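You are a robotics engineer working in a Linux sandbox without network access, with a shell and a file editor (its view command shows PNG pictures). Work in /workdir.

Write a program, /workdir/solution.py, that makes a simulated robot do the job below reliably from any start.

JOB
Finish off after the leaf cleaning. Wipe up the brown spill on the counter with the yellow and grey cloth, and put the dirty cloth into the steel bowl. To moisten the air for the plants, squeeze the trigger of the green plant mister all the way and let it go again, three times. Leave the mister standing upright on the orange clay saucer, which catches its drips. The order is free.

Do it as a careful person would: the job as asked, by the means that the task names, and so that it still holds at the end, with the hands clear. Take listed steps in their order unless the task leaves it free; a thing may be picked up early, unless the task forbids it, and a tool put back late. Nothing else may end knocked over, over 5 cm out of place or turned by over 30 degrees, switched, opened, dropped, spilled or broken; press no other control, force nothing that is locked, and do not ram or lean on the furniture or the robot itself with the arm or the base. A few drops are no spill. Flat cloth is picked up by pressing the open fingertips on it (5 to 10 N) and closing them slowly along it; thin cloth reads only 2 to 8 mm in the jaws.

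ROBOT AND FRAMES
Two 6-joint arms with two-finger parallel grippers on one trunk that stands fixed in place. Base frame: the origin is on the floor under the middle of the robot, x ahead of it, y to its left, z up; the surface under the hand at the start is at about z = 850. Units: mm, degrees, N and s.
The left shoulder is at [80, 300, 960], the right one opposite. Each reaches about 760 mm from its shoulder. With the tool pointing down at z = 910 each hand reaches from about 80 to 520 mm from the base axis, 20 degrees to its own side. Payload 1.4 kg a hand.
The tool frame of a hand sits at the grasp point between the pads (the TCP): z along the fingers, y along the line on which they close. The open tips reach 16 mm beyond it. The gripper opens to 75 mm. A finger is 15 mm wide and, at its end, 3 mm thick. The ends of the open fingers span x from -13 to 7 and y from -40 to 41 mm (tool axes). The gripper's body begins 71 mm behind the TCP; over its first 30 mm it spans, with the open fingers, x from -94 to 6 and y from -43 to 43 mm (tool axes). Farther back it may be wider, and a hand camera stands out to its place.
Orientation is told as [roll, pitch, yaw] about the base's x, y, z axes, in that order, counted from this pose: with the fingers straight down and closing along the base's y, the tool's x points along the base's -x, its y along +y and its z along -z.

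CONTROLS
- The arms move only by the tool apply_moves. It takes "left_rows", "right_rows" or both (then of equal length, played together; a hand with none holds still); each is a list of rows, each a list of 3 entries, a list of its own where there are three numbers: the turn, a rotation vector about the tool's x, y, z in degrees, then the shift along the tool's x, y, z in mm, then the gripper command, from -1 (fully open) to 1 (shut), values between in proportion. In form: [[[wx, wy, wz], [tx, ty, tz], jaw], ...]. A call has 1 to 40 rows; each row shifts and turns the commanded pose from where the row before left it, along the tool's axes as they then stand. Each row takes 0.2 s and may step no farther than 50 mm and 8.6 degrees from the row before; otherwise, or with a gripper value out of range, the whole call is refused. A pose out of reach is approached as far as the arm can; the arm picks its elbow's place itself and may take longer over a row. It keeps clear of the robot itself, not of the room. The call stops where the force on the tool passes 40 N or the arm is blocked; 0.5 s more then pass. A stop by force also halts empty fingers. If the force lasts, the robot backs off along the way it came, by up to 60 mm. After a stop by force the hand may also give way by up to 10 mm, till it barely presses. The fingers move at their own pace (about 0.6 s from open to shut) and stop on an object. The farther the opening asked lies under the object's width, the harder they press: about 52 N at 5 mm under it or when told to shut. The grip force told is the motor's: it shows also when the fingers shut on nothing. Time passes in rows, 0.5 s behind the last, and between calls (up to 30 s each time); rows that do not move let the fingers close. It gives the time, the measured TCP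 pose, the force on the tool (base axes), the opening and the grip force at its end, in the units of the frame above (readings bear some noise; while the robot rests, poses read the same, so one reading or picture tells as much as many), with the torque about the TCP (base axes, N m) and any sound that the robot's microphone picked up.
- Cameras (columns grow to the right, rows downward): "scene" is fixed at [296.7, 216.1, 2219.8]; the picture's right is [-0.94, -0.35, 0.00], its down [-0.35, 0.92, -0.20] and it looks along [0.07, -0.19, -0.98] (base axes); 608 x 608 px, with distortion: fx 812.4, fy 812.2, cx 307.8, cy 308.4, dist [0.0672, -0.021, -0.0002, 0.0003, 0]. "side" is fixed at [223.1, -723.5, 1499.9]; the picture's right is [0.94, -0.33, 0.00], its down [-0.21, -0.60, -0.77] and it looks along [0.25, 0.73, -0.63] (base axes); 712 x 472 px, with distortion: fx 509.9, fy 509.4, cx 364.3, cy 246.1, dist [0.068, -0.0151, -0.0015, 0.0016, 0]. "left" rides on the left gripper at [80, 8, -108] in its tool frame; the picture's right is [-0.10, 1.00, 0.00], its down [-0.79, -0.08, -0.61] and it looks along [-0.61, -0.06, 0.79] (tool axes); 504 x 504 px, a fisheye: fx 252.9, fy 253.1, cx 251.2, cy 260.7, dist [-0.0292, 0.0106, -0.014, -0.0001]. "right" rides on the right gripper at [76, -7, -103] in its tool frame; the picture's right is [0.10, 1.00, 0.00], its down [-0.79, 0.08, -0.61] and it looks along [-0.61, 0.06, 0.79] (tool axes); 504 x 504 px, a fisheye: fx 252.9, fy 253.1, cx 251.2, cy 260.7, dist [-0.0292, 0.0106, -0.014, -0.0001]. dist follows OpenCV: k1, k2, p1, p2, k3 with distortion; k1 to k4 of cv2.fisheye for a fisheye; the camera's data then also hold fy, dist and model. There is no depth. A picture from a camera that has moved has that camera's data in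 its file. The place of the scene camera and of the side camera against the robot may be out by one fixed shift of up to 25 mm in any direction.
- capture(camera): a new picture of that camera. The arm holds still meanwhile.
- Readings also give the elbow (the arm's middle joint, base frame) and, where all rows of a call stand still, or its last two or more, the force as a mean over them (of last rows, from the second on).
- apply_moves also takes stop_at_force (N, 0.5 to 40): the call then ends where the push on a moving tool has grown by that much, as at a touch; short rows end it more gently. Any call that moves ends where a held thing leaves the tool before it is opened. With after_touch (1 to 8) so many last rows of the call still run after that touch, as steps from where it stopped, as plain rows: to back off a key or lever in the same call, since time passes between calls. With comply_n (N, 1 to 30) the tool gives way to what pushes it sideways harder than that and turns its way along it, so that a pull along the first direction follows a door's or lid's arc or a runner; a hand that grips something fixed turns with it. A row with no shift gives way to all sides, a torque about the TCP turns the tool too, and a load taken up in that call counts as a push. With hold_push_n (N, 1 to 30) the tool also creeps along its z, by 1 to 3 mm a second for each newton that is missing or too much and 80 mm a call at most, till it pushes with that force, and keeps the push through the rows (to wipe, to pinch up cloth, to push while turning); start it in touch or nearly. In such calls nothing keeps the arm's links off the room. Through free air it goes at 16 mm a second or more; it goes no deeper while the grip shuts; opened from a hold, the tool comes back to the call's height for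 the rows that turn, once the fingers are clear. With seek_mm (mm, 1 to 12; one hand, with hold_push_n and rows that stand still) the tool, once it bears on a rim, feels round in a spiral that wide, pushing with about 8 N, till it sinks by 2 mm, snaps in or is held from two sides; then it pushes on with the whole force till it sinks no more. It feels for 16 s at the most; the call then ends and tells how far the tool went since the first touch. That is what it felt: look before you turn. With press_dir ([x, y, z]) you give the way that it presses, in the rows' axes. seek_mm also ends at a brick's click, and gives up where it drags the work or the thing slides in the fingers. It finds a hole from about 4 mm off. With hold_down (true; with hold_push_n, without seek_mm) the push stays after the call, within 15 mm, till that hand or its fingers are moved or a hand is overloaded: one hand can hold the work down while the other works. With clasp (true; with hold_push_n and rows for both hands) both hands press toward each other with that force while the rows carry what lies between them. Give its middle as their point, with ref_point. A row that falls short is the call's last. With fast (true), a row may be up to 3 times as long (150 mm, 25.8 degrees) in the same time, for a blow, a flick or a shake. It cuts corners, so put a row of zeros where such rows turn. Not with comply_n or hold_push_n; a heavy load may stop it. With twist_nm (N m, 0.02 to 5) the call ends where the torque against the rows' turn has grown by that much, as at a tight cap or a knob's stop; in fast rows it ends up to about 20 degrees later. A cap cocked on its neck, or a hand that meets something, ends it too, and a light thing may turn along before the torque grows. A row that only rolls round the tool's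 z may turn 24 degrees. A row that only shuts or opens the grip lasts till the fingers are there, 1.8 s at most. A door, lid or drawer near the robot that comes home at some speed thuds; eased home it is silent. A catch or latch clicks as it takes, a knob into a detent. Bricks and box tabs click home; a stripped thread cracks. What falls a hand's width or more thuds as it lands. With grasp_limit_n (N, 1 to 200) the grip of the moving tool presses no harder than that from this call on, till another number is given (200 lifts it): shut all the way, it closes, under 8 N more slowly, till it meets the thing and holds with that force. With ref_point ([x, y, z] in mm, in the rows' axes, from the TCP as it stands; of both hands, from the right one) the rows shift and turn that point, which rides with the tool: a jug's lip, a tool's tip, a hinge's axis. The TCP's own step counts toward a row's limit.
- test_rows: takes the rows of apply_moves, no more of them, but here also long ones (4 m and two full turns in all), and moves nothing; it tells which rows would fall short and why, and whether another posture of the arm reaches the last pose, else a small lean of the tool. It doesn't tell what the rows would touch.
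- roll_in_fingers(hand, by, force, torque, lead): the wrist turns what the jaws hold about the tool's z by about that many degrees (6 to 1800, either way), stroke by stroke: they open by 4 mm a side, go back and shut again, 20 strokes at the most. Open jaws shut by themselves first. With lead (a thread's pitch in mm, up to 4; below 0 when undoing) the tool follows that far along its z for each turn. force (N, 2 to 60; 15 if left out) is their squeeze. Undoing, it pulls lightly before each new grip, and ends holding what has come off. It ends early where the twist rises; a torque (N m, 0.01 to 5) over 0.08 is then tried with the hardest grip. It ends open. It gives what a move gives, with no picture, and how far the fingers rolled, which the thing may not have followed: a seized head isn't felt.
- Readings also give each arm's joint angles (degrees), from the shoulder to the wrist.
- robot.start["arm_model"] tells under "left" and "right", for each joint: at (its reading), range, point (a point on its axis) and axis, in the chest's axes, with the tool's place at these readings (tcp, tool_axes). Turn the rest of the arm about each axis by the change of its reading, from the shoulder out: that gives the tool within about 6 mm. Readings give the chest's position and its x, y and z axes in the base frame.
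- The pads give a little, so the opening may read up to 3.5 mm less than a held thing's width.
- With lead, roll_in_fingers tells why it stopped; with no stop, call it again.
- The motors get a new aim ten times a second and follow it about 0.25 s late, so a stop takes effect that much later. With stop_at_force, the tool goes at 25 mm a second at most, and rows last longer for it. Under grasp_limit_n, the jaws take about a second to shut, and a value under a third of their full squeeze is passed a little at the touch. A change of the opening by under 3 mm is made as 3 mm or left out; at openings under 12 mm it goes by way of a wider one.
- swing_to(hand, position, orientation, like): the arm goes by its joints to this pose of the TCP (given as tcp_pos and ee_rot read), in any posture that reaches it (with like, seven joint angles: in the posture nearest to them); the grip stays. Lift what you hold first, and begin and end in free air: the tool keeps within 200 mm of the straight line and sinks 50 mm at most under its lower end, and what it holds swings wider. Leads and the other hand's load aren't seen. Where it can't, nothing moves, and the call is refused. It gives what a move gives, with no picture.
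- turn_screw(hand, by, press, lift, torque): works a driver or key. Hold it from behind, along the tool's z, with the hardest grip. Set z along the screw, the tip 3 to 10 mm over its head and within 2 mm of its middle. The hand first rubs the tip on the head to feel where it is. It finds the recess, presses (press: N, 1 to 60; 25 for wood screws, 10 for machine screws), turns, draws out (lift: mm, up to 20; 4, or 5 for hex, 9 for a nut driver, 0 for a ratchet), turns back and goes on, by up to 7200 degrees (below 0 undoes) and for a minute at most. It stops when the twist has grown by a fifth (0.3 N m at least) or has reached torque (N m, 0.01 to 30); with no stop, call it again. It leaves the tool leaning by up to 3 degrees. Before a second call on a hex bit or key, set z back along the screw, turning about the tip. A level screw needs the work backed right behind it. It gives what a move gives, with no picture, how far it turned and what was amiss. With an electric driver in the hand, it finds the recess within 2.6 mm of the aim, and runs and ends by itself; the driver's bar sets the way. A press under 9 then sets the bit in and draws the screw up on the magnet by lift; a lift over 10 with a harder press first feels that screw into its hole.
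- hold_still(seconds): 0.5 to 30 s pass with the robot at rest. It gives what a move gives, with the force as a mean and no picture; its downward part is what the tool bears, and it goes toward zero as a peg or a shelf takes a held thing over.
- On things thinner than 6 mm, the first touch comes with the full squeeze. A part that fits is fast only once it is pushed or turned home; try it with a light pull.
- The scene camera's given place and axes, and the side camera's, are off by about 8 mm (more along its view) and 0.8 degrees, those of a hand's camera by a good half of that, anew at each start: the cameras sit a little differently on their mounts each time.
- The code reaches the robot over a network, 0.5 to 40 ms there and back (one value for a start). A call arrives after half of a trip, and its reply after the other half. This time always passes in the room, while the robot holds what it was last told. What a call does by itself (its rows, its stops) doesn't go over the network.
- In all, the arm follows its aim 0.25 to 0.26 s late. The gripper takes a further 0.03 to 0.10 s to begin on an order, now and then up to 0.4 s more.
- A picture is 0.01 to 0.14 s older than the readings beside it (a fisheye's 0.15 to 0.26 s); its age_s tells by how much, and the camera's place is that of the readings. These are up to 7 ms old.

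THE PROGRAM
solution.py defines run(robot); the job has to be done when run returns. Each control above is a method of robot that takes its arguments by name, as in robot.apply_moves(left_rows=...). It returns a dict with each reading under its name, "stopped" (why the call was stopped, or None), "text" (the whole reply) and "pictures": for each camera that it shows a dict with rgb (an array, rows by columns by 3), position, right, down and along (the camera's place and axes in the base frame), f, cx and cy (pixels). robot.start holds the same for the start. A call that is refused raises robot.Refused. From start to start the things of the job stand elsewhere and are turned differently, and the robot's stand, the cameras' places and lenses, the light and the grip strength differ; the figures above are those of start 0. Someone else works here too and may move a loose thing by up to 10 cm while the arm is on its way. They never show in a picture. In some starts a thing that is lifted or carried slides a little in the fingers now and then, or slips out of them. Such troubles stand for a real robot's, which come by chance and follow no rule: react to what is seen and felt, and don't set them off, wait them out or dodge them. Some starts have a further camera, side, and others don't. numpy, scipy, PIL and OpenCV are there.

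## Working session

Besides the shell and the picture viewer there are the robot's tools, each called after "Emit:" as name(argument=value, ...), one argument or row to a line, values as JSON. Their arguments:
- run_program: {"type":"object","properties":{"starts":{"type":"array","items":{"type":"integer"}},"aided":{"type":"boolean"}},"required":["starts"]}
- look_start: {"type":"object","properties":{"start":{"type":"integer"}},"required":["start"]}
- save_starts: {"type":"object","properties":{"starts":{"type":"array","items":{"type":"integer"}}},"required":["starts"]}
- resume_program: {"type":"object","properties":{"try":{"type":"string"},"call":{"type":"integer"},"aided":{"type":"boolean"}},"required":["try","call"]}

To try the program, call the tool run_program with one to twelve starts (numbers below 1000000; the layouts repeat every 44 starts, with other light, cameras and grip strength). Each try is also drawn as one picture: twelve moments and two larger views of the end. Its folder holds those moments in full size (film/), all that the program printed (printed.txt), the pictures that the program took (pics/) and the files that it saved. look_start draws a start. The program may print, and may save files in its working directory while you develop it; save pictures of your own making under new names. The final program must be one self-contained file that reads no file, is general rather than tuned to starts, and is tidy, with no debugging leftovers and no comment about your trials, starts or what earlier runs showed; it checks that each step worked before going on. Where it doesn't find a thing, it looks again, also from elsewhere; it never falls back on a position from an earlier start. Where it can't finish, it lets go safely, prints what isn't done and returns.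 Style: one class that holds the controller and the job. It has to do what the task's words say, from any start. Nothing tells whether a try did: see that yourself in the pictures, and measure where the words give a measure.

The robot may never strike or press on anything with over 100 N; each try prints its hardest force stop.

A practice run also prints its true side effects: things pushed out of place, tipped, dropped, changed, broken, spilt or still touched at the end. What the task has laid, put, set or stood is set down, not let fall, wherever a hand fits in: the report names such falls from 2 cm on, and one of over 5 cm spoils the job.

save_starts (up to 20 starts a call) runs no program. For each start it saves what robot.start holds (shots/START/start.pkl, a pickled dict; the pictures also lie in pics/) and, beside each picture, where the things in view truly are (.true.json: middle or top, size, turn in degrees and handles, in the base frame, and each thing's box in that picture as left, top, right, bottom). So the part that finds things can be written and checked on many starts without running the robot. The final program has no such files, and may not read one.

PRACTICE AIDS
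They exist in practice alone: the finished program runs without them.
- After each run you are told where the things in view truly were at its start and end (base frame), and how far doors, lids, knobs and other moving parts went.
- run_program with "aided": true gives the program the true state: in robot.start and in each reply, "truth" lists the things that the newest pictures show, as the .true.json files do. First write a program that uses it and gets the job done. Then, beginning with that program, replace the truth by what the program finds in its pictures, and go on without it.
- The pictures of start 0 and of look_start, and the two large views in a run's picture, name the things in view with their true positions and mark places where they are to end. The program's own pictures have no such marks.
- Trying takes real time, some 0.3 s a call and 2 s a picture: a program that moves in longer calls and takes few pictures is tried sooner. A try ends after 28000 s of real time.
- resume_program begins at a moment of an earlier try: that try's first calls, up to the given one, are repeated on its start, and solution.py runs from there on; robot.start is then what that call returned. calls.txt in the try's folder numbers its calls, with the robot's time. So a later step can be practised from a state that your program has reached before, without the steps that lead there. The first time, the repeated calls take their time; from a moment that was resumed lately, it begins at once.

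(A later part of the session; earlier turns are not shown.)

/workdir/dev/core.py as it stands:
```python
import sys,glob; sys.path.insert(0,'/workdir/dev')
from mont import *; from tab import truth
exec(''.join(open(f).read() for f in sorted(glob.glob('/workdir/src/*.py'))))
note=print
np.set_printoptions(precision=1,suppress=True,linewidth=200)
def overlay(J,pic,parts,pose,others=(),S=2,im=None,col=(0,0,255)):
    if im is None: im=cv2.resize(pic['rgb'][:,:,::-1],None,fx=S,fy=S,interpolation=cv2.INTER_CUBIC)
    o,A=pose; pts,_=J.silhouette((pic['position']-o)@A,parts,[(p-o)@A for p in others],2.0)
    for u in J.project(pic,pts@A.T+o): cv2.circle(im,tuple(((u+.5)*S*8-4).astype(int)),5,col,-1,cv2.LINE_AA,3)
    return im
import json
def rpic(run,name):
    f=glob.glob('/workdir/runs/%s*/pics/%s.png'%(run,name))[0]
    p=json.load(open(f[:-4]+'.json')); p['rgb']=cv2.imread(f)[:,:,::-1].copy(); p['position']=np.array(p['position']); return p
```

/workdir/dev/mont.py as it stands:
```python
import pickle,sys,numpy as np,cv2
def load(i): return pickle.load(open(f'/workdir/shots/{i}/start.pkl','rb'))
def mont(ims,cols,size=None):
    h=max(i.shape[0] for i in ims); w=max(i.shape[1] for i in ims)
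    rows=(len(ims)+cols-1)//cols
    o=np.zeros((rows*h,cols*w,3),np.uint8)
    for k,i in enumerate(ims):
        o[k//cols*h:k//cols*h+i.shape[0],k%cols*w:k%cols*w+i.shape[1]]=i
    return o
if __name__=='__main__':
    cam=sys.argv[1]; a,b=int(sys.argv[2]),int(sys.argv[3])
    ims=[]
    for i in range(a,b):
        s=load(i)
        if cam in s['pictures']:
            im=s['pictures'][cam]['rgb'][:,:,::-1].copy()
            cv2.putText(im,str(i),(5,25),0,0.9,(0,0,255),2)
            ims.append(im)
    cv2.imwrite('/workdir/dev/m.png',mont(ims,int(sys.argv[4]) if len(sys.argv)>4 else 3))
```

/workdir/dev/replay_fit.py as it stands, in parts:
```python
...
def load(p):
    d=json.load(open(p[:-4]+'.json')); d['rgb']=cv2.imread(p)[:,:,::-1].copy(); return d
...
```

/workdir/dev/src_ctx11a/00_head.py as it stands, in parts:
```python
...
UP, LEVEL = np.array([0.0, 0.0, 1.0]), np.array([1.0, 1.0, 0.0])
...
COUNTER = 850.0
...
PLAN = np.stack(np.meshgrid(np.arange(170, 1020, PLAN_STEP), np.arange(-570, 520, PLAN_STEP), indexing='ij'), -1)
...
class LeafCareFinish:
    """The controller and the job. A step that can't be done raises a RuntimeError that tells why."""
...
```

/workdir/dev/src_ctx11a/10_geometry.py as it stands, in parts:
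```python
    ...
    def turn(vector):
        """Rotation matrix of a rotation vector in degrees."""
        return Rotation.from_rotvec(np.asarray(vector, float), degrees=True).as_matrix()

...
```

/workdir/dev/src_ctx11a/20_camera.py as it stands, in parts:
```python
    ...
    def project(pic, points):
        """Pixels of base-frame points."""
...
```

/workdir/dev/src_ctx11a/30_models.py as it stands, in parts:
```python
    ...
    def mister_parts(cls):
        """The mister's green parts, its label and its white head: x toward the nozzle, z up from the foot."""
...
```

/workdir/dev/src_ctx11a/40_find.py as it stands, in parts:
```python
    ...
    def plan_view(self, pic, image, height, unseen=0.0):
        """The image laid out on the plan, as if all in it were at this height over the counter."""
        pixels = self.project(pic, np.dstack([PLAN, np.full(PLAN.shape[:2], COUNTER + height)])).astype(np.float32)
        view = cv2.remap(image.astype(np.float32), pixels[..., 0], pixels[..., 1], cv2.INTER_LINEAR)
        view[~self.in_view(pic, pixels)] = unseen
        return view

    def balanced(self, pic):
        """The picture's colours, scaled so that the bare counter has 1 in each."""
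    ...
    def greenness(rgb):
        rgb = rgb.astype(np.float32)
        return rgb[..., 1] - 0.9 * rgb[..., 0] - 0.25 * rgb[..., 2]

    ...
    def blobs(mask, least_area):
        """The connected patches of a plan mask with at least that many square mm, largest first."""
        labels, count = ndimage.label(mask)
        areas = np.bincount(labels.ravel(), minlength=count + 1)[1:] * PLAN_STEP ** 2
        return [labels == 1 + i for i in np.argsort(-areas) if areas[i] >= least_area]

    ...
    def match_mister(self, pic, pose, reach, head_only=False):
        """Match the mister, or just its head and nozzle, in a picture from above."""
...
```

```bash
cd /workdir && cat > dev/t.py <<'E'
exec(open('/workdir/dev/core.py').read())
import os
class R: pass
r=R(); r.start=load(0); J=LeafCareFinish(r)
run='062_start1035'
pic=rpic(run,'001_scene')
g=J.greenness(J.balanced(pic))
green = J.plan_view(pic, g, 100) > 0.1
print([(b.sum()*6.25,PLAN[b].mean(0)) for b in J.blobs(green,100)])
matches = [J.match_mister(pic, (np.r_[PLAN[blob].mean(0), COUNTER], J.turn(yaw * UP)), 25) for blob in J.blobs(green, 600)[:3] for yaw in range(0, 360, 12)]
for m in sorted(matches,key=lambda m:-m[0])[:4]: print(m[0],m[1],m[2][0],np.degrees(np.arctan2(m[2][1][1,0],m[2][1][0,0])))
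c=J.project(pic,[668,-22,950]).astype(int); sl=np.s_[c[1]-60:c[1]+60,c[0]-60:c[0]+60]
J.match_mister(pic,(np.array([668,-22,850.]),J.turn(90*UP)),10)
body,label,head=J.mister_parts()
im=overlay(J,pic,body+label+head,max(matches,key=lambda m:m[0])[2],S=3)[3*(c[1]-60):3*(c[1]+60),3*(c[0]-60):3*(c[0]+60)] if matches else None
up=lambda a:cv2.resize(a,None,fx=3,fy=3,interpolation=cv2.INTER_NEAREST)
gr=lambda a:np.dstack([((a+1)*127).astype(np.uint8)]*3)
cv2.imwrite('/workdir/dev/m.png',np.hstack([im if im is not None else up(pic['rgb'][sl][...,::-1]),up(gr(pic['green'][sl])),up(gr(pic['white'][sl]))]))
print(np.percentile(g[sl][g[sl]>0],[10,50,90]))
E
python dev/t.py
```

```text
[(np.float64(3687.5), array([667.4, -11.5]))]
1289.19580078125 0.43363464540237134 [667.3 -17.6 850. ] 84.0
1200.4296875 0.4252319119730783 [668.7 -17.4 850. ] 96.00000000000001
1058.1759033203125 0.34101704908808006 [665.9 -17.8 850. ] 72.0
985.7396240234375 0.37395281639735867 [668.7 -17.4 850. ] 108.0
[0.  0.3 0.3]
```

View /workdir/dev/m.png

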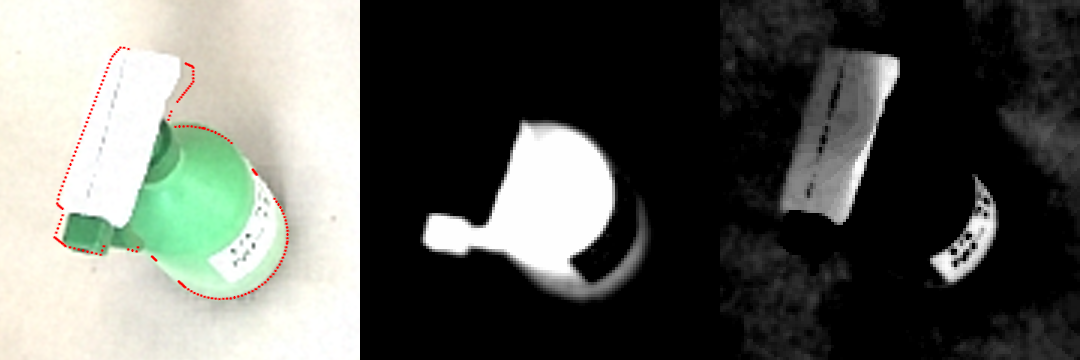

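```bash
cd /workdir && wc -l src/* && cat src/00_head.py src/10_geometry.py src/20_camera.py
```

```text
   90 src/00_head.py
   36 src/10_geometry.py
  127 src/20_camera.py
   32 src/30_models.py
  151 src/40_find.py
  377 src/50_arm.py
  465 src/60_mister.py
  234 src/70_cloth.py
   36 src/80_job.py
    4 src/90_run.py
 1552 total
"""Mist the air, stand the mister on its saucer, wipe up the spill and put the cloth in the bowl."""
import itertools

import cv2
import numpy as np
from scipy import ndimage, optimize
from scipy.spatial import ConvexHull
from scipy.spatial.transform import Rotation

HANDS = LEFT, RIGHT = 'left', 'right'
UP, LEVEL = np.array([0.0, 0.0, 1.0]), np.array([1.0, 1.0, 0.0])

# The things of the job (mm).
COUNTER = 850.0
BOWL_RADIUS, BOWL_HEIGHT = 130.0, 125.0
SAUCER_RADIUS, SAUCER_HEIGHT, SAUCER_FLOOR = 75.0, 28.0, 8.0
BOTTLE_RADIUS = 33.0
LEAF_HEIGHT, LEAF_SPREAD = 180.0, 70.0

# The part of the counter that is searched, as a grid of x and y.
PLAN_STEP = 2.5
PLAN = np.stack(np.meshgrid(np.arange(170, 1020, PLAN_STEP), np.arange(-570, 520, PLAN_STEP), indexing='ij'), -1)

# Pictures.
FISHEYE_RIM = 1.06
EDGE_FLOOR = 2.0

# The arm and its hand (mm). A finger section is its z, its least x and its thickness.
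SHOULDER_OFFSET, UPPER_ARM, FOREARM, WRIST_LINK = 20.0, 264.0, 252.3, 74.0
WRIST_TO_TCP = np.array([44.0, 0.0, 166.3])
FINGER_SECTIONS = ((15.1, -5.2, 2.8), (-9, -25.3, 6.4), (-36, -45.4, 17.5))
FULL_OPENING = 75.0
HAND_BALLS = np.array(
    [(80, 0, -108, 24), (52, 0, -113, 12), (28, 0, -117, 12), (-44, 0, -122, 33), (-95, 0, -166, 38)]
    + [(x, y, -86, 15) for x in (-82, -57, -31, -6) for y in (-31, 0, 31)]
    + [(x, y, z, 12) for x, z in ((-3, -55), (-28, -55), (-53, -60), (-3, -30), (-28, -30)) for y in (-40, 0, 40)]
    + [(-3, y, 4, 12) for y in (-30, 0, 30)], float)
ARM_RADII = np.array([33] * 7 + [72] + [33] * 7 + [42] + [40] * 8, float)
SOFTNESS = 1 / np.array([80e3, 68e3, 90e3, 11e3, 11e3, 11e3])
STICKING = np.radians([0.15, 0.5, 0.4, 0.45, 0.25, 0.15])
# Where the way is free to choose, the arm stays this far short of straight (mm).
EASY_SLACK = 10.0
# A hand that trails its command by more than this (mm) counts as blocked if a step doesn't move it.
LONGEST_LAG = 55.0

# Grips on the mister: where a point between the fingers' sloping upper edges comes to lie, toward the
# nozzle and over the foot (mm), and how far the fingers point upward to keep that edge off the head (degrees).
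EDGE_POINT, EDGE_SLOPE = np.array([-18.6, 0.0, -1.0]), 0.83
TRIGGER_GRIP = (16.0, 172.6, 15.0)
COLLAR_GRIPS = ((0.0, 167.0, 0.0), (0.0, 166.0, -6.0))
COLLAR_OPENING = 46.0
STAND_OFF = 120.0
MISTER_WEIGHT = 3.6
# The mister is carried this high; the loaded arm may sink by so much on its way, and by so much at a stop (mm).
CARRY_HEIGHT, LOADED_DIP, STOP_DIP = 45.0, 16.0, 25.0
# At arm's length the mister is stood short of the saucer's middle (mm), and foot first (degrees).
STRETCHES = ((-3, 0), (2, 0), (5, 3), (7, 6), (10, 9), (13, 12), (18, 10), (17, 14))
SQUEEZES = 3

# Handling the cloth: heights of the TCP over the counter (mm) and forces (N).
CLOTH_TOUCH, CLOTH_HOVER, CLOTH_CLEAR = 20.0, 100.0, 310.0
PINCH_FORCE, WIPE_FORCE, CLOTH_WEIGHT = 7.0, 3.5, 0.3


class LeafCareFinish:
    """The controller and the job. A step that can't be done raises a RuntimeError that tells why."""

    def __init__(self, robot):
        self.robot = robot
        self.readings = dict(robot.start)
        chest, chest_axes = np.array(robot.start['chest position']), np.array(robot.start['chest axes'])
        # Places are kept as the scene camera gives them; offset takes a hand's readings into that frame,
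        # and slant is the pitch and the roll by which they are off.
        self.offset = {hand: np.zeros(3) for hand in HANDS}
        self.slant = {hand: np.zeros(2) for hand in HANDS}
        self.placed = set()
        self.base, self.command, self.trim = {}, {}, {}
        self.load = dict.fromkeys(HANDS, 0.0)
        self.opening = dict.fromkeys(HANDS, FULL_OPENING)
        self.mount, self.mount_share = {}, dict.fromkeys(HANDS, 0.0)
        for hand in HANDS:
            points = chest + np.array(robot.start['arm_model'][hand]['point']) @ chest_axes
            self.base[hand] = np.r_[points[0, :2], points[1, 2]]
            self.command[hand], self.trim[hand] = self.read_pose(hand), np.zeros(6)
        self.bowl = self.saucer = self.mister = self.cloth = self.spill = self.leaves = None
        # The held mister's pose in the tool frame.
        self.hold = None
        self.carry_height = CARRY_HEIGHT
        self.squeezes = 0

    # ----------------------------------------------------------------- geometry

    @staticmethod
    def unit(vectors):
        vectors = np.asarray(vectors, float)
        return vectors / np.maximum(np.linalg.norm(vectors, axis=-1, keepdims=True), 1e-9)

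    @staticmethod
    def dot(a, b):
        return (a * b).sum(-1, keepdims=True)

    @staticmethod
    def turn(vector):
        """Rotation matrix of a rotation vector in degrees."""
        return Rotation.from_rotvec(np.asarray(vector, float), degrees=True).as_matrix()

    @staticmethod
    def turn_vector(matrix):
        return Rotation.from_matrix(matrix).as_rotvec(degrees=True)

    @staticmethod
    def attitude(roll, pitch, yaw):
        """Tool axes (as columns) for an orientation as the robot tells it."""
        return Rotation.from_euler('xyz', [roll, pitch, yaw], degrees=True).as_matrix() @ np.diag([-1.0, 1, -1])

    @staticmethod
    def lathe(profile, count=24):
        """Corners of a round part with this (height, radius) profile."""
        angles = np.arange(count) * 2 * np.pi / count
        return np.vstack([np.c_[r * np.cos(angles), r * np.sin(angles), np.full(count, h)] for h, r in profile])

    @staticmethod
    def prism(profile, half_width):
        """Corners of a flat-sided part with this (x, z) profile."""
        return np.array([[x, side * half_width, z] for x, z in profile for side in (-1, 1)], float)

    # ------------------------------------------------------------------ cameras

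    @staticmethod
    def project(pic, points):
        """Pixels of base-frame points."""
        axes = np.array([pic['right'], pic['down'], pic['along']])
        x, y, z = np.moveaxis((np.asarray(points, float) - pic['position']) @ axes.T, -1, 0)
        k = pic.get('dist', np.zeros(5))
        if pic.get('model') == 'fisheye':
            radius = np.maximum(np.hypot(x, y), 1e-9)
            angle = np.minimum(np.arctan2(radius, z), 1.35)
            gain = angle * np.polyval([k[3], k[2], k[1], k[0], 1], angle ** 2) / radius
            u, v = x * gain, y * gain
        else:
            a, b = x / np.maximum(z, 1), y / np.maximum(z, 1)
            r2 = np.minimum(a * a + b * b, 2.0)
            gain = np.polyval([k[4], k[1], k[0], 1], r2)
            u = a * gain + 2 * k[2] * a * b + k[3] * (r2 + 2 * a * a)
            v = b * gain + 2 * k[3] * a * b + k[2] * (r2 + 2 * b * b)
        return np.stack([pic['cx'] + pic['f'] * u, pic['cy'] + pic.get('fy', pic['f']) * v], -1)

    @staticmethod
    def in_view(pic, pixels, margin=2):
        """Which pixels lie in the lit part of the picture."""
        rows, columns = pic['rgb'].shape[:2]
        u, v = pixels[..., 0], pixels[..., 1]
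        seen = (u > margin) & (v > margin) & (u < columns - 1 - margin) & (v < rows - 1 - margin)
        if pic.get('model') == 'fisheye':
            seen &= np.hypot(u - pic['cx'], v - pic['cy']) < FISHEYE_RIM * pic['f'] - margin
        return seen

    @staticmethod
    def sample(image, pixels):
        """Bilinear values of a one-channel image."""
        return ndimage.map_coordinates(image, [pixels[..., 1], pixels[..., 0]], order=1, mode='nearest')

    @classmethod
    def silhouette(cls, eye, parts, others=(), spacing=3.0):
        """Points round the union of convex parts as seen from eye, and the edge's direction at each.

        Stretches that overlap one of the other parts are left out.
        """
        ahead = cls.unit(np.vstack(parts).mean(0) - eye)
        across = cls.unit(np.cross(ahead, np.eye(3)[np.argmin(abs(ahead))]))
        plane = np.array([across, np.cross(ahead, across)]).T

        def flat(points):
            return (points - eye) @ plane / np.maximum((points - eye) @ ahead, 5)[:, None]

        hulls = [ConvexHull(flat(part)) for part in [*parts, *others]]
        found = []
        for part, hull in zip(parts, hulls):
            loop = part[np.r_[hull.vertices, hull.vertices[0]]]
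            steps = np.diff(loop, axis=0)
            ends = np.cumsum(np.linalg.norm(steps, axis=1))
            marks = np.arange(spacing / 2, ends[-1], spacing)
            index = np.searchsorted(ends, marks)
            along = cls.unit(steps[index])
            points = loop[index + 1] - along * (ends[index] - marks)[:, None]
            slack = 1.0 / np.linalg.norm(points - eye, axis=1)
            free = np.ones(len(points), bool)
            for other in hulls:
                if other is not hull:
                    free &= (flat(points) @ other.equations[:, :2].T + other.equations[:, 2]).max(1) > slack
            found.append(np.hstack([points, along])[free])
        found = np.vstack(found)
        return found[:, :3], found[:, 3:]

    def edge_profiles(self, pic, image, points, along, reach):
        """How sharply the image falls outward across the edges, up to reach pixels off them."""
        pixels = self.project(pic, points)
        tangent = self.unit(self.project(pic, points + 0.5 * along) - pixels)
        normal = np.c_[tangent[:, 1], -tangent[:, 0]]
        offsets = np.arange(-reach - 2, reach + 2.01, 0.5)
        grid = pixels[:, None] + offsets[:, None] * normal[:, None]
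        values = sum(self.sample(image, grid + side * tangent[:, None]) for side in (-1, 0, 1)) / 3
        fall = -2 * ndimage.gaussian_filter1d(values, 1.6, axis=1, order=1, mode='nearest')
        return pixels, normal, offsets[3:-3], (fall * self.in_view(pic, grid, 4))[:, 3:-3]

    def fit_model(self, pic, layers, pose, slack, reaches, others=()):
        """Move a model till its outline lies on the picture's edges.

        layers: pairs of an image and the convex parts that are bright in it.
        slack: how far the pose may plausibly be off (mm along, degrees about the base's axes).
        others: base-frame parts that may hide the model.
        Returns the pose and the share of the outline that found its edge.
        """
        slack = np.asarray(slack, float)

        def moved(x):
            return pose[0] + x[:3] * slack[:3], self.turn(x[3:] * slack[3:]) @ pose[1]

        def misses(x):
            origin, axes = moved(x)
            return ((self.project(pic, model @ axes.T + origin) - goal) * normal).sum(1)

        x = np.zeros(6)
        for reach in reaches:
            origin, axes = moved(x)
            eye = (pic['position'] - origin) @ axes
            found = []
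            for image, parts in layers:
                if image is None:
                    continue
                rest = [part for _, more in layers if more is not parts for part in more]
                rest += [(part - origin) @ axes for part in others]
                points, along = self.silhouette(eye, parts, rest)
                pixels, normal, offsets, fall = self.edge_profiles(
                    pic, image, points @ axes.T + origin, along @ axes.T, reach)
                best = 1 + np.argmax((fall * (1 - 0.4 * (offsets / reach) ** 2))[:, 1:-1], axis=1)
                before, peak, after = (fall[np.arange(len(best)), best + i] for i in (-1, 0, 1))
                fine = np.clip(0.25 * (after - before) / np.maximum(2 * peak - before - after, 1e-6), -0.5, 0.5)
                goal = pixels + (offsets[best] + fine)[:, None] * normal
                found.append(np.c_[points, goal, normal, peak][self.in_view(pic, pixels, 5)])
            found = np.vstack(found)
            if len(found) < 12:
                return pose, 0.0
            model, goal, normal, peak = found[:, :3], found[:, 3:5], found[:, 5:7], found[:, 7]
            trust = np.clip(peak / max(0.5 * np.percentile(peak, 75), EDGE_FLOOR), 0, 1)
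            for _ in range(4):
                miss = misses(x)
                weight = trust / (1 + (miss / (0.3 * reach)) ** 2)
                jacobian = np.array([misses(x + 1e-3 * step) - miss for step in np.eye(6)]).T / 1e-3
                x -= np.linalg.solve(jacobian.T @ (weight[:, None] * jacobian) + np.eye(6),
                                     jacobian.T @ (weight * miss) + x)
        return moved(x), np.mean((abs(misses(x)) < 1.2) & (peak > EDGE_FLOOR))
```

```bash
cd /workdir && cat src/30_models.py src/40_find.py
```

```text
    # ------------------------------------------------------------------- shapes

    @classmethod
    def mister_parts(cls):
        """The mister's green parts, its label and its white head: x toward the nozzle, z up from the foot."""
        green = [cls.lathe([(0, 30.5), (3, 33), (33, 33)], 32),
                 cls.lathe([(89, 33), (101, 33), (106, 31.8), (141.5, 12)], 32),
                 cls.lathe([(141.5, 12), (162, 12)]),
                 cls.lathe([(162, 14.5), (181, 14.5)]),
                 cls.lathe([(181, 10.5), (194, 10.5)]),
                 cls.prism([(31, 200), (39, 200), (46, 175), (39.5, 175)], 6),
                 cls.prism([(46, 175), (39.5, 175), (38.5, 155), (43.5, 155)], 6),
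                 cls.prism([(44, 205), (57, 205), (57, 221), (44, 221)], 8)]
        label = [cls.lathe([(33, 33), (89, 33)], 32)]
        head = [cls.prism([(43, 203), (43, 221), (39, 223), (-26, 221), (-33, 215), (-37, 200),
                           (-17, 193), (11, 193)], 12),
                cls.prism([(-37, 200), (-40, 185), (-35, 178), (-17, 193)], 12)]
        return green, label, head

    @staticmethod
    def finger_parts(opening):
        """The fingers in the tool frame, and the block that they stand on."""
        fingers = []
        face = opening / 2
        for side in (-1, 1):
            sections = [[[6, side * face, z], [6, side * (face + thick), z],
                         [back, side * face, z], [back, side * (face + 1), z]]
                        for z, back, thick in FINGER_SECTIONS]
            fingers += [np.array(a + b, float) for a, b in zip(sections, sections[1:])]
        block = np.array(list(itertools.product((-90, 8), (-25 - face, 25 + face), (-35, -70))), float)
        return fingers, [block]

    # ----------------------------------------------------------- finding things

    def plan_view(self, pic, image, height, unseen=0.0):
        """The image laid out on the plan, as if all in it were at this height over the counter."""
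        pixels = self.project(pic, np.dstack([PLAN, np.full(PLAN.shape[:2], COUNTER + height)])).astype(np.float32)
        view = cv2.remap(image.astype(np.float32), pixels[..., 0], pixels[..., 1], cv2.INTER_LINEAR)
        view[~self.in_view(pic, pixels)] = unseen
        return view

    def balanced(self, pic):
        """The picture's colours, scaled so that the bare counter has 1 in each."""
        if 'balanced' not in pic:
            rgb = cv2.GaussianBlur(pic['rgb'].astype(np.float32), (0, 0), 0.7)
            middle = (abs(PLAN[..., 0] - 600) < 230) & (abs(PLAN[..., 1]) < 300)
            colours = self.plan_view(pic, rgb, 0)[middle]
            light = colours.min(1)
            pale = colours[(light >= 0.6 * np.percentile(light, 90)) & (light >= 0.6 * colours.max(1))]
            pic['balanced'] = rgb / np.maximum(np.median(pale, 0) if len(pale) else rgb.mean((0, 1)), 1)
        return pic['balanced']

    @staticmethod
    def greenness(rgb):
        rgb = rgb.astype(np.float32)
        return rgb[..., 1] - 0.9 * rgb[..., 0] - 0.25 * rgb[..., 2]

    @staticmethod
    def blobs(mask, least_area):
        """The connected patches of a plan mask with at least that many square mm, largest first."""
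        labels, count = ndimage.label(mask)
        areas = np.bincount(labels.ravel(), minlength=count + 1)[1:] * PLAN_STEP ** 2
        return [labels == 1 + i for i in np.argsort(-areas) if areas[i] >= least_area]

    def find_round(self, pic, image, height, radius, inner, outer):
        """Middle and contrast of the circle where the image is highest just inside against just outside."""
        reach = int((radius + outer[1]) / PLAN_STEP) + 1
        beyond = np.hypot(*np.mgrid[-reach:reach + 1, -reach:reach + 1]) * PLAN_STEP - radius
        inside, outside = (((beyond >= low) & (beyond <= high)).astype(np.float32) for low, high in (inner, outer))
        score = cv2.filter2D(self.plan_view(pic, image, height), -1, inside / inside.sum() - outside / outside.sum(),
                             borderType=cv2.BORDER_REPLICATE)
        score[PLAN[..., 0] < 300] = 0
        peak = np.unravel_index(np.argmax(score), score.shape)
        top = (score > 0.93 * score[peak]) & (np.linalg.norm(PLAN - PLAN[peak], axis=-1) < 15)
        return np.r_[PLAN[top].mean(0), COUNTER] if top.any() else None, score[peak]

    def find_saucer(self, pic):
        red, green, _ = np.moveaxis(self.balanced(pic), -1, 0)
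        orange = np.clip(((red - green) / (red + green + 0.1) - 0.08) / 0.12, 0, 1)
        middle, contrast = self.find_round(pic, orange, SAUCER_HEIGHT, SAUCER_RADIUS, (-12, -1), (1, 12))
        return middle if contrast > 0.35 else None

    def find_bowl(self, pic):
        dark = np.clip((0.8 - self.balanced(pic).max(-1)) / 0.3, 0, 1)
        middle, contrast = self.find_round(pic, dark, BOWL_HEIGHT, BOWL_RADIUS, (-18, -7), (-4, 8))
        return middle if contrast > 0.3 else None

    def match_model(self, pic, layers, pose, ways, reach):
        """Slide a model along two ways, up to reach pixels, to where the picture speaks most for it.

        layers: from back to front, pairs of evidence (an image from -1 to 1, or None) and convex parts.
        Returns the evidence summed under the model, its mean, and the pose.
        """
        origin, axes = pose
        outlines = [[self.project(pic, part @ axes.T + origin) for part in parts] for _, parts in layers]
        corners = np.vstack(sum(outlines, []))
        low = np.floor(corners.min(0))
        size = np.minimum(np.ceil(corners.max(0) - low).astype(int) + 1, 900)
        canvas = np.zeros(size[::-1], np.uint8)
        for number, group in enumerate(outlines, 1):
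            for outline in group:
                hull = cv2.convexHull(((outline - low) * 16).astype(np.int32))
                cv2.fillConvexPoly(canvas, hull, number, shift=4)
        score, area = 0, 1
        for number, (evidence, _) in enumerate(layers, 1):
            if evidence is not None:
                window = cv2.warpAffine(evidence, np.c_[np.eye(2), reach - low], tuple(size + 2 * reach))
                score = score + cv2.matchTemplate(window, (canvas == number).astype(np.float32), cv2.TM_CCORR)
                area += (canvas == number).sum()
        _, total, _, place = cv2.minMaxLoc(score)
        middle = origin + 120 * axes[:, 2]
        rates = (self.project(pic, middle + ways) - self.project(pic, middle)).T
        return total, total / area, (origin + np.linalg.solve(rates, np.subtract(place, reach)) @ ways, axes)

    def match_mister(self, pic, pose, reach, head_only=False):
        """Match the mister, or just its head and nozzle, in a picture from above."""
        if 'green' not in pic:
            pic['green'] = np.clip((self.greenness(self.balanced(pic)) - 0.02) / 0.12, -1, 1)
            blue = self.balanced(pic)[..., 2]
            around = cv2.medianBlur((100 * np.where(blue < 0.7, 0.95, np.minimum(blue, 2))).astype(np.uint8), 61) / 100
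            pic['white'] = np.clip((blue / around - 1.1) / 0.1, -1, 1).astype(np.float32)
        body, label, head = self.mister_parts()
        top = self.prism([(43, 219), (39, 223), (-26, 221), (-31, 217)], 11)
        layers = [(pic['green'], body[:1]), (None, label), (pic['green'], body[1:-1]),
                  (pic['green'], body[-1:]), (None, head), (pic['white'], [top])]
        return self.match_model(pic, layers[3:] if head_only else layers, pose, np.eye(3)[:2], reach)

    def find_mister(self, pic):
        """Pose of the upright mister in a picture from above, or None."""
        green = self.plan_view(pic, self.greenness(self.balanced(pic)), 100) > 0.1
        matches = [self.match_mister(pic, (np.r_[PLAN[blob].mean(0), COUNTER], self.turn(yaw * UP)), 25)
                   for blob in self.blobs(green, 600)[:3] for yaw in range(0, 360, 12)]
        if not matches:
            return None
        foot, axes = max(matches, key=lambda match: match[0])[2]
        _, share, pose = max((self.match_mister(pic, (foot, self.turn(yaw * UP) @ axes), 5)
                              for yaw in range(-10, 11, 2)), key=lambda match: match[0])
        return pose if share > 0.5 else None

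    def find_leaves(self, pic):
        """On the plan, how far each place is from the plants' leaves; None till the mister can be told from them."""
        if self.mister is None:
            return None
        red, green, blue = np.moveaxis(cv2.GaussianBlur(self.balanced(pic), (0, 0), 1.5), -1, 0)
        leafy = self.plan_view(pic, (green > 1.12 * red + 0.01) & (green > 1.03 * blue), LEAF_HEIGHT) > 0.5
        leafy &= np.linalg.norm(PLAN - self.mister[0][:2], axis=-1) > 110
        leafy = ndimage.binary_opening(ndimage.binary_closing(leafy, iterations=2), iterations=3)
        return ndimage.distance_transform_edt(~leafy) * PLAN_STEP if leafy.any() else None

    def find_cloth(self, pic, near=None):
        """Plan points of the cloth's yellow face, and of its grey one where little yellow shows, or None."""
        red, green, blue = np.moveaxis(self.balanced(pic), -1, 0)
        yellow = (np.minimum(red, green) - blue > 0.15 * green + 0.05) & (green > 0.95 * red) & (red > 0.7 * green)
        grey = (blue - np.maximum(red, green) > 0.16 * blue + 0.01) & (red > 0.85 * green) & (blue < 1)
        for faces, least_area in ((yellow, 8000), (yellow | grey, 2500)):
            shown = ndimage.binary_closing(self.plan_view(pic, faces, 10) > 0.5, iterations=2) & (PLAN[..., 0] > 300)
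            for patch in self.blobs(ndimage.binary_opening(shown, iterations=2), least_area):
                if near is None or np.linalg.norm(PLAN[patch] - near[:2], axis=1).min() < 60:
                    return PLAN[patch]
        return None

    def brownness(self, pic):
        """On the plan, how much browner than the bare counter each place is; not a number where it is hidden."""
        red, green, blue = np.moveaxis(self.plan_view(pic, self.balanced(pic), 0), -1, 0)
        warmth = (red - blue) / (red + blue + 0.05)
        redness = (red - green) / (red + green + 0.05)
        plain = (green > 0.4) & (redness > 0.1 * warmth - 0.03) & (redness < 0.5 * warmth + 0.03)
        plain &= (warmth > -0.08) & (warmth < 0.27)
        return np.where(plain, warmth, np.nan)

    def find_spill(self, pic):
        """Plan mask of the fullest view so far of the spill, a brown patch darker than the counter, or None."""
        warmth, light = self.brownness(pic), self.plan_view(pic, self.balanced(pic)[..., 1], 0)
        brown = ndimage.binary_opening((warmth > 0.06) & (light < 1)) & (PLAN[..., 0] > 300)
        for patch in self.blobs(ndimage.binary_opening(brown, iterations=3), 900):
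            near = ndimage.binary_dilation(patch, iterations=10)
            rim = near & ~ndimage.binary_dilation(patch, iterations=2)
            bare = rim & (warmth < np.median(warmth[patch]) - 0.05) & (light > 1.1 * np.median(light[patch]))
            if bare.sum() > 0.6 * rim.sum():
                shown = brown & near
                return shown if self.spill is None or shown.sum() > 1.2 * self.spill.sum() else self.spill
        return None
```

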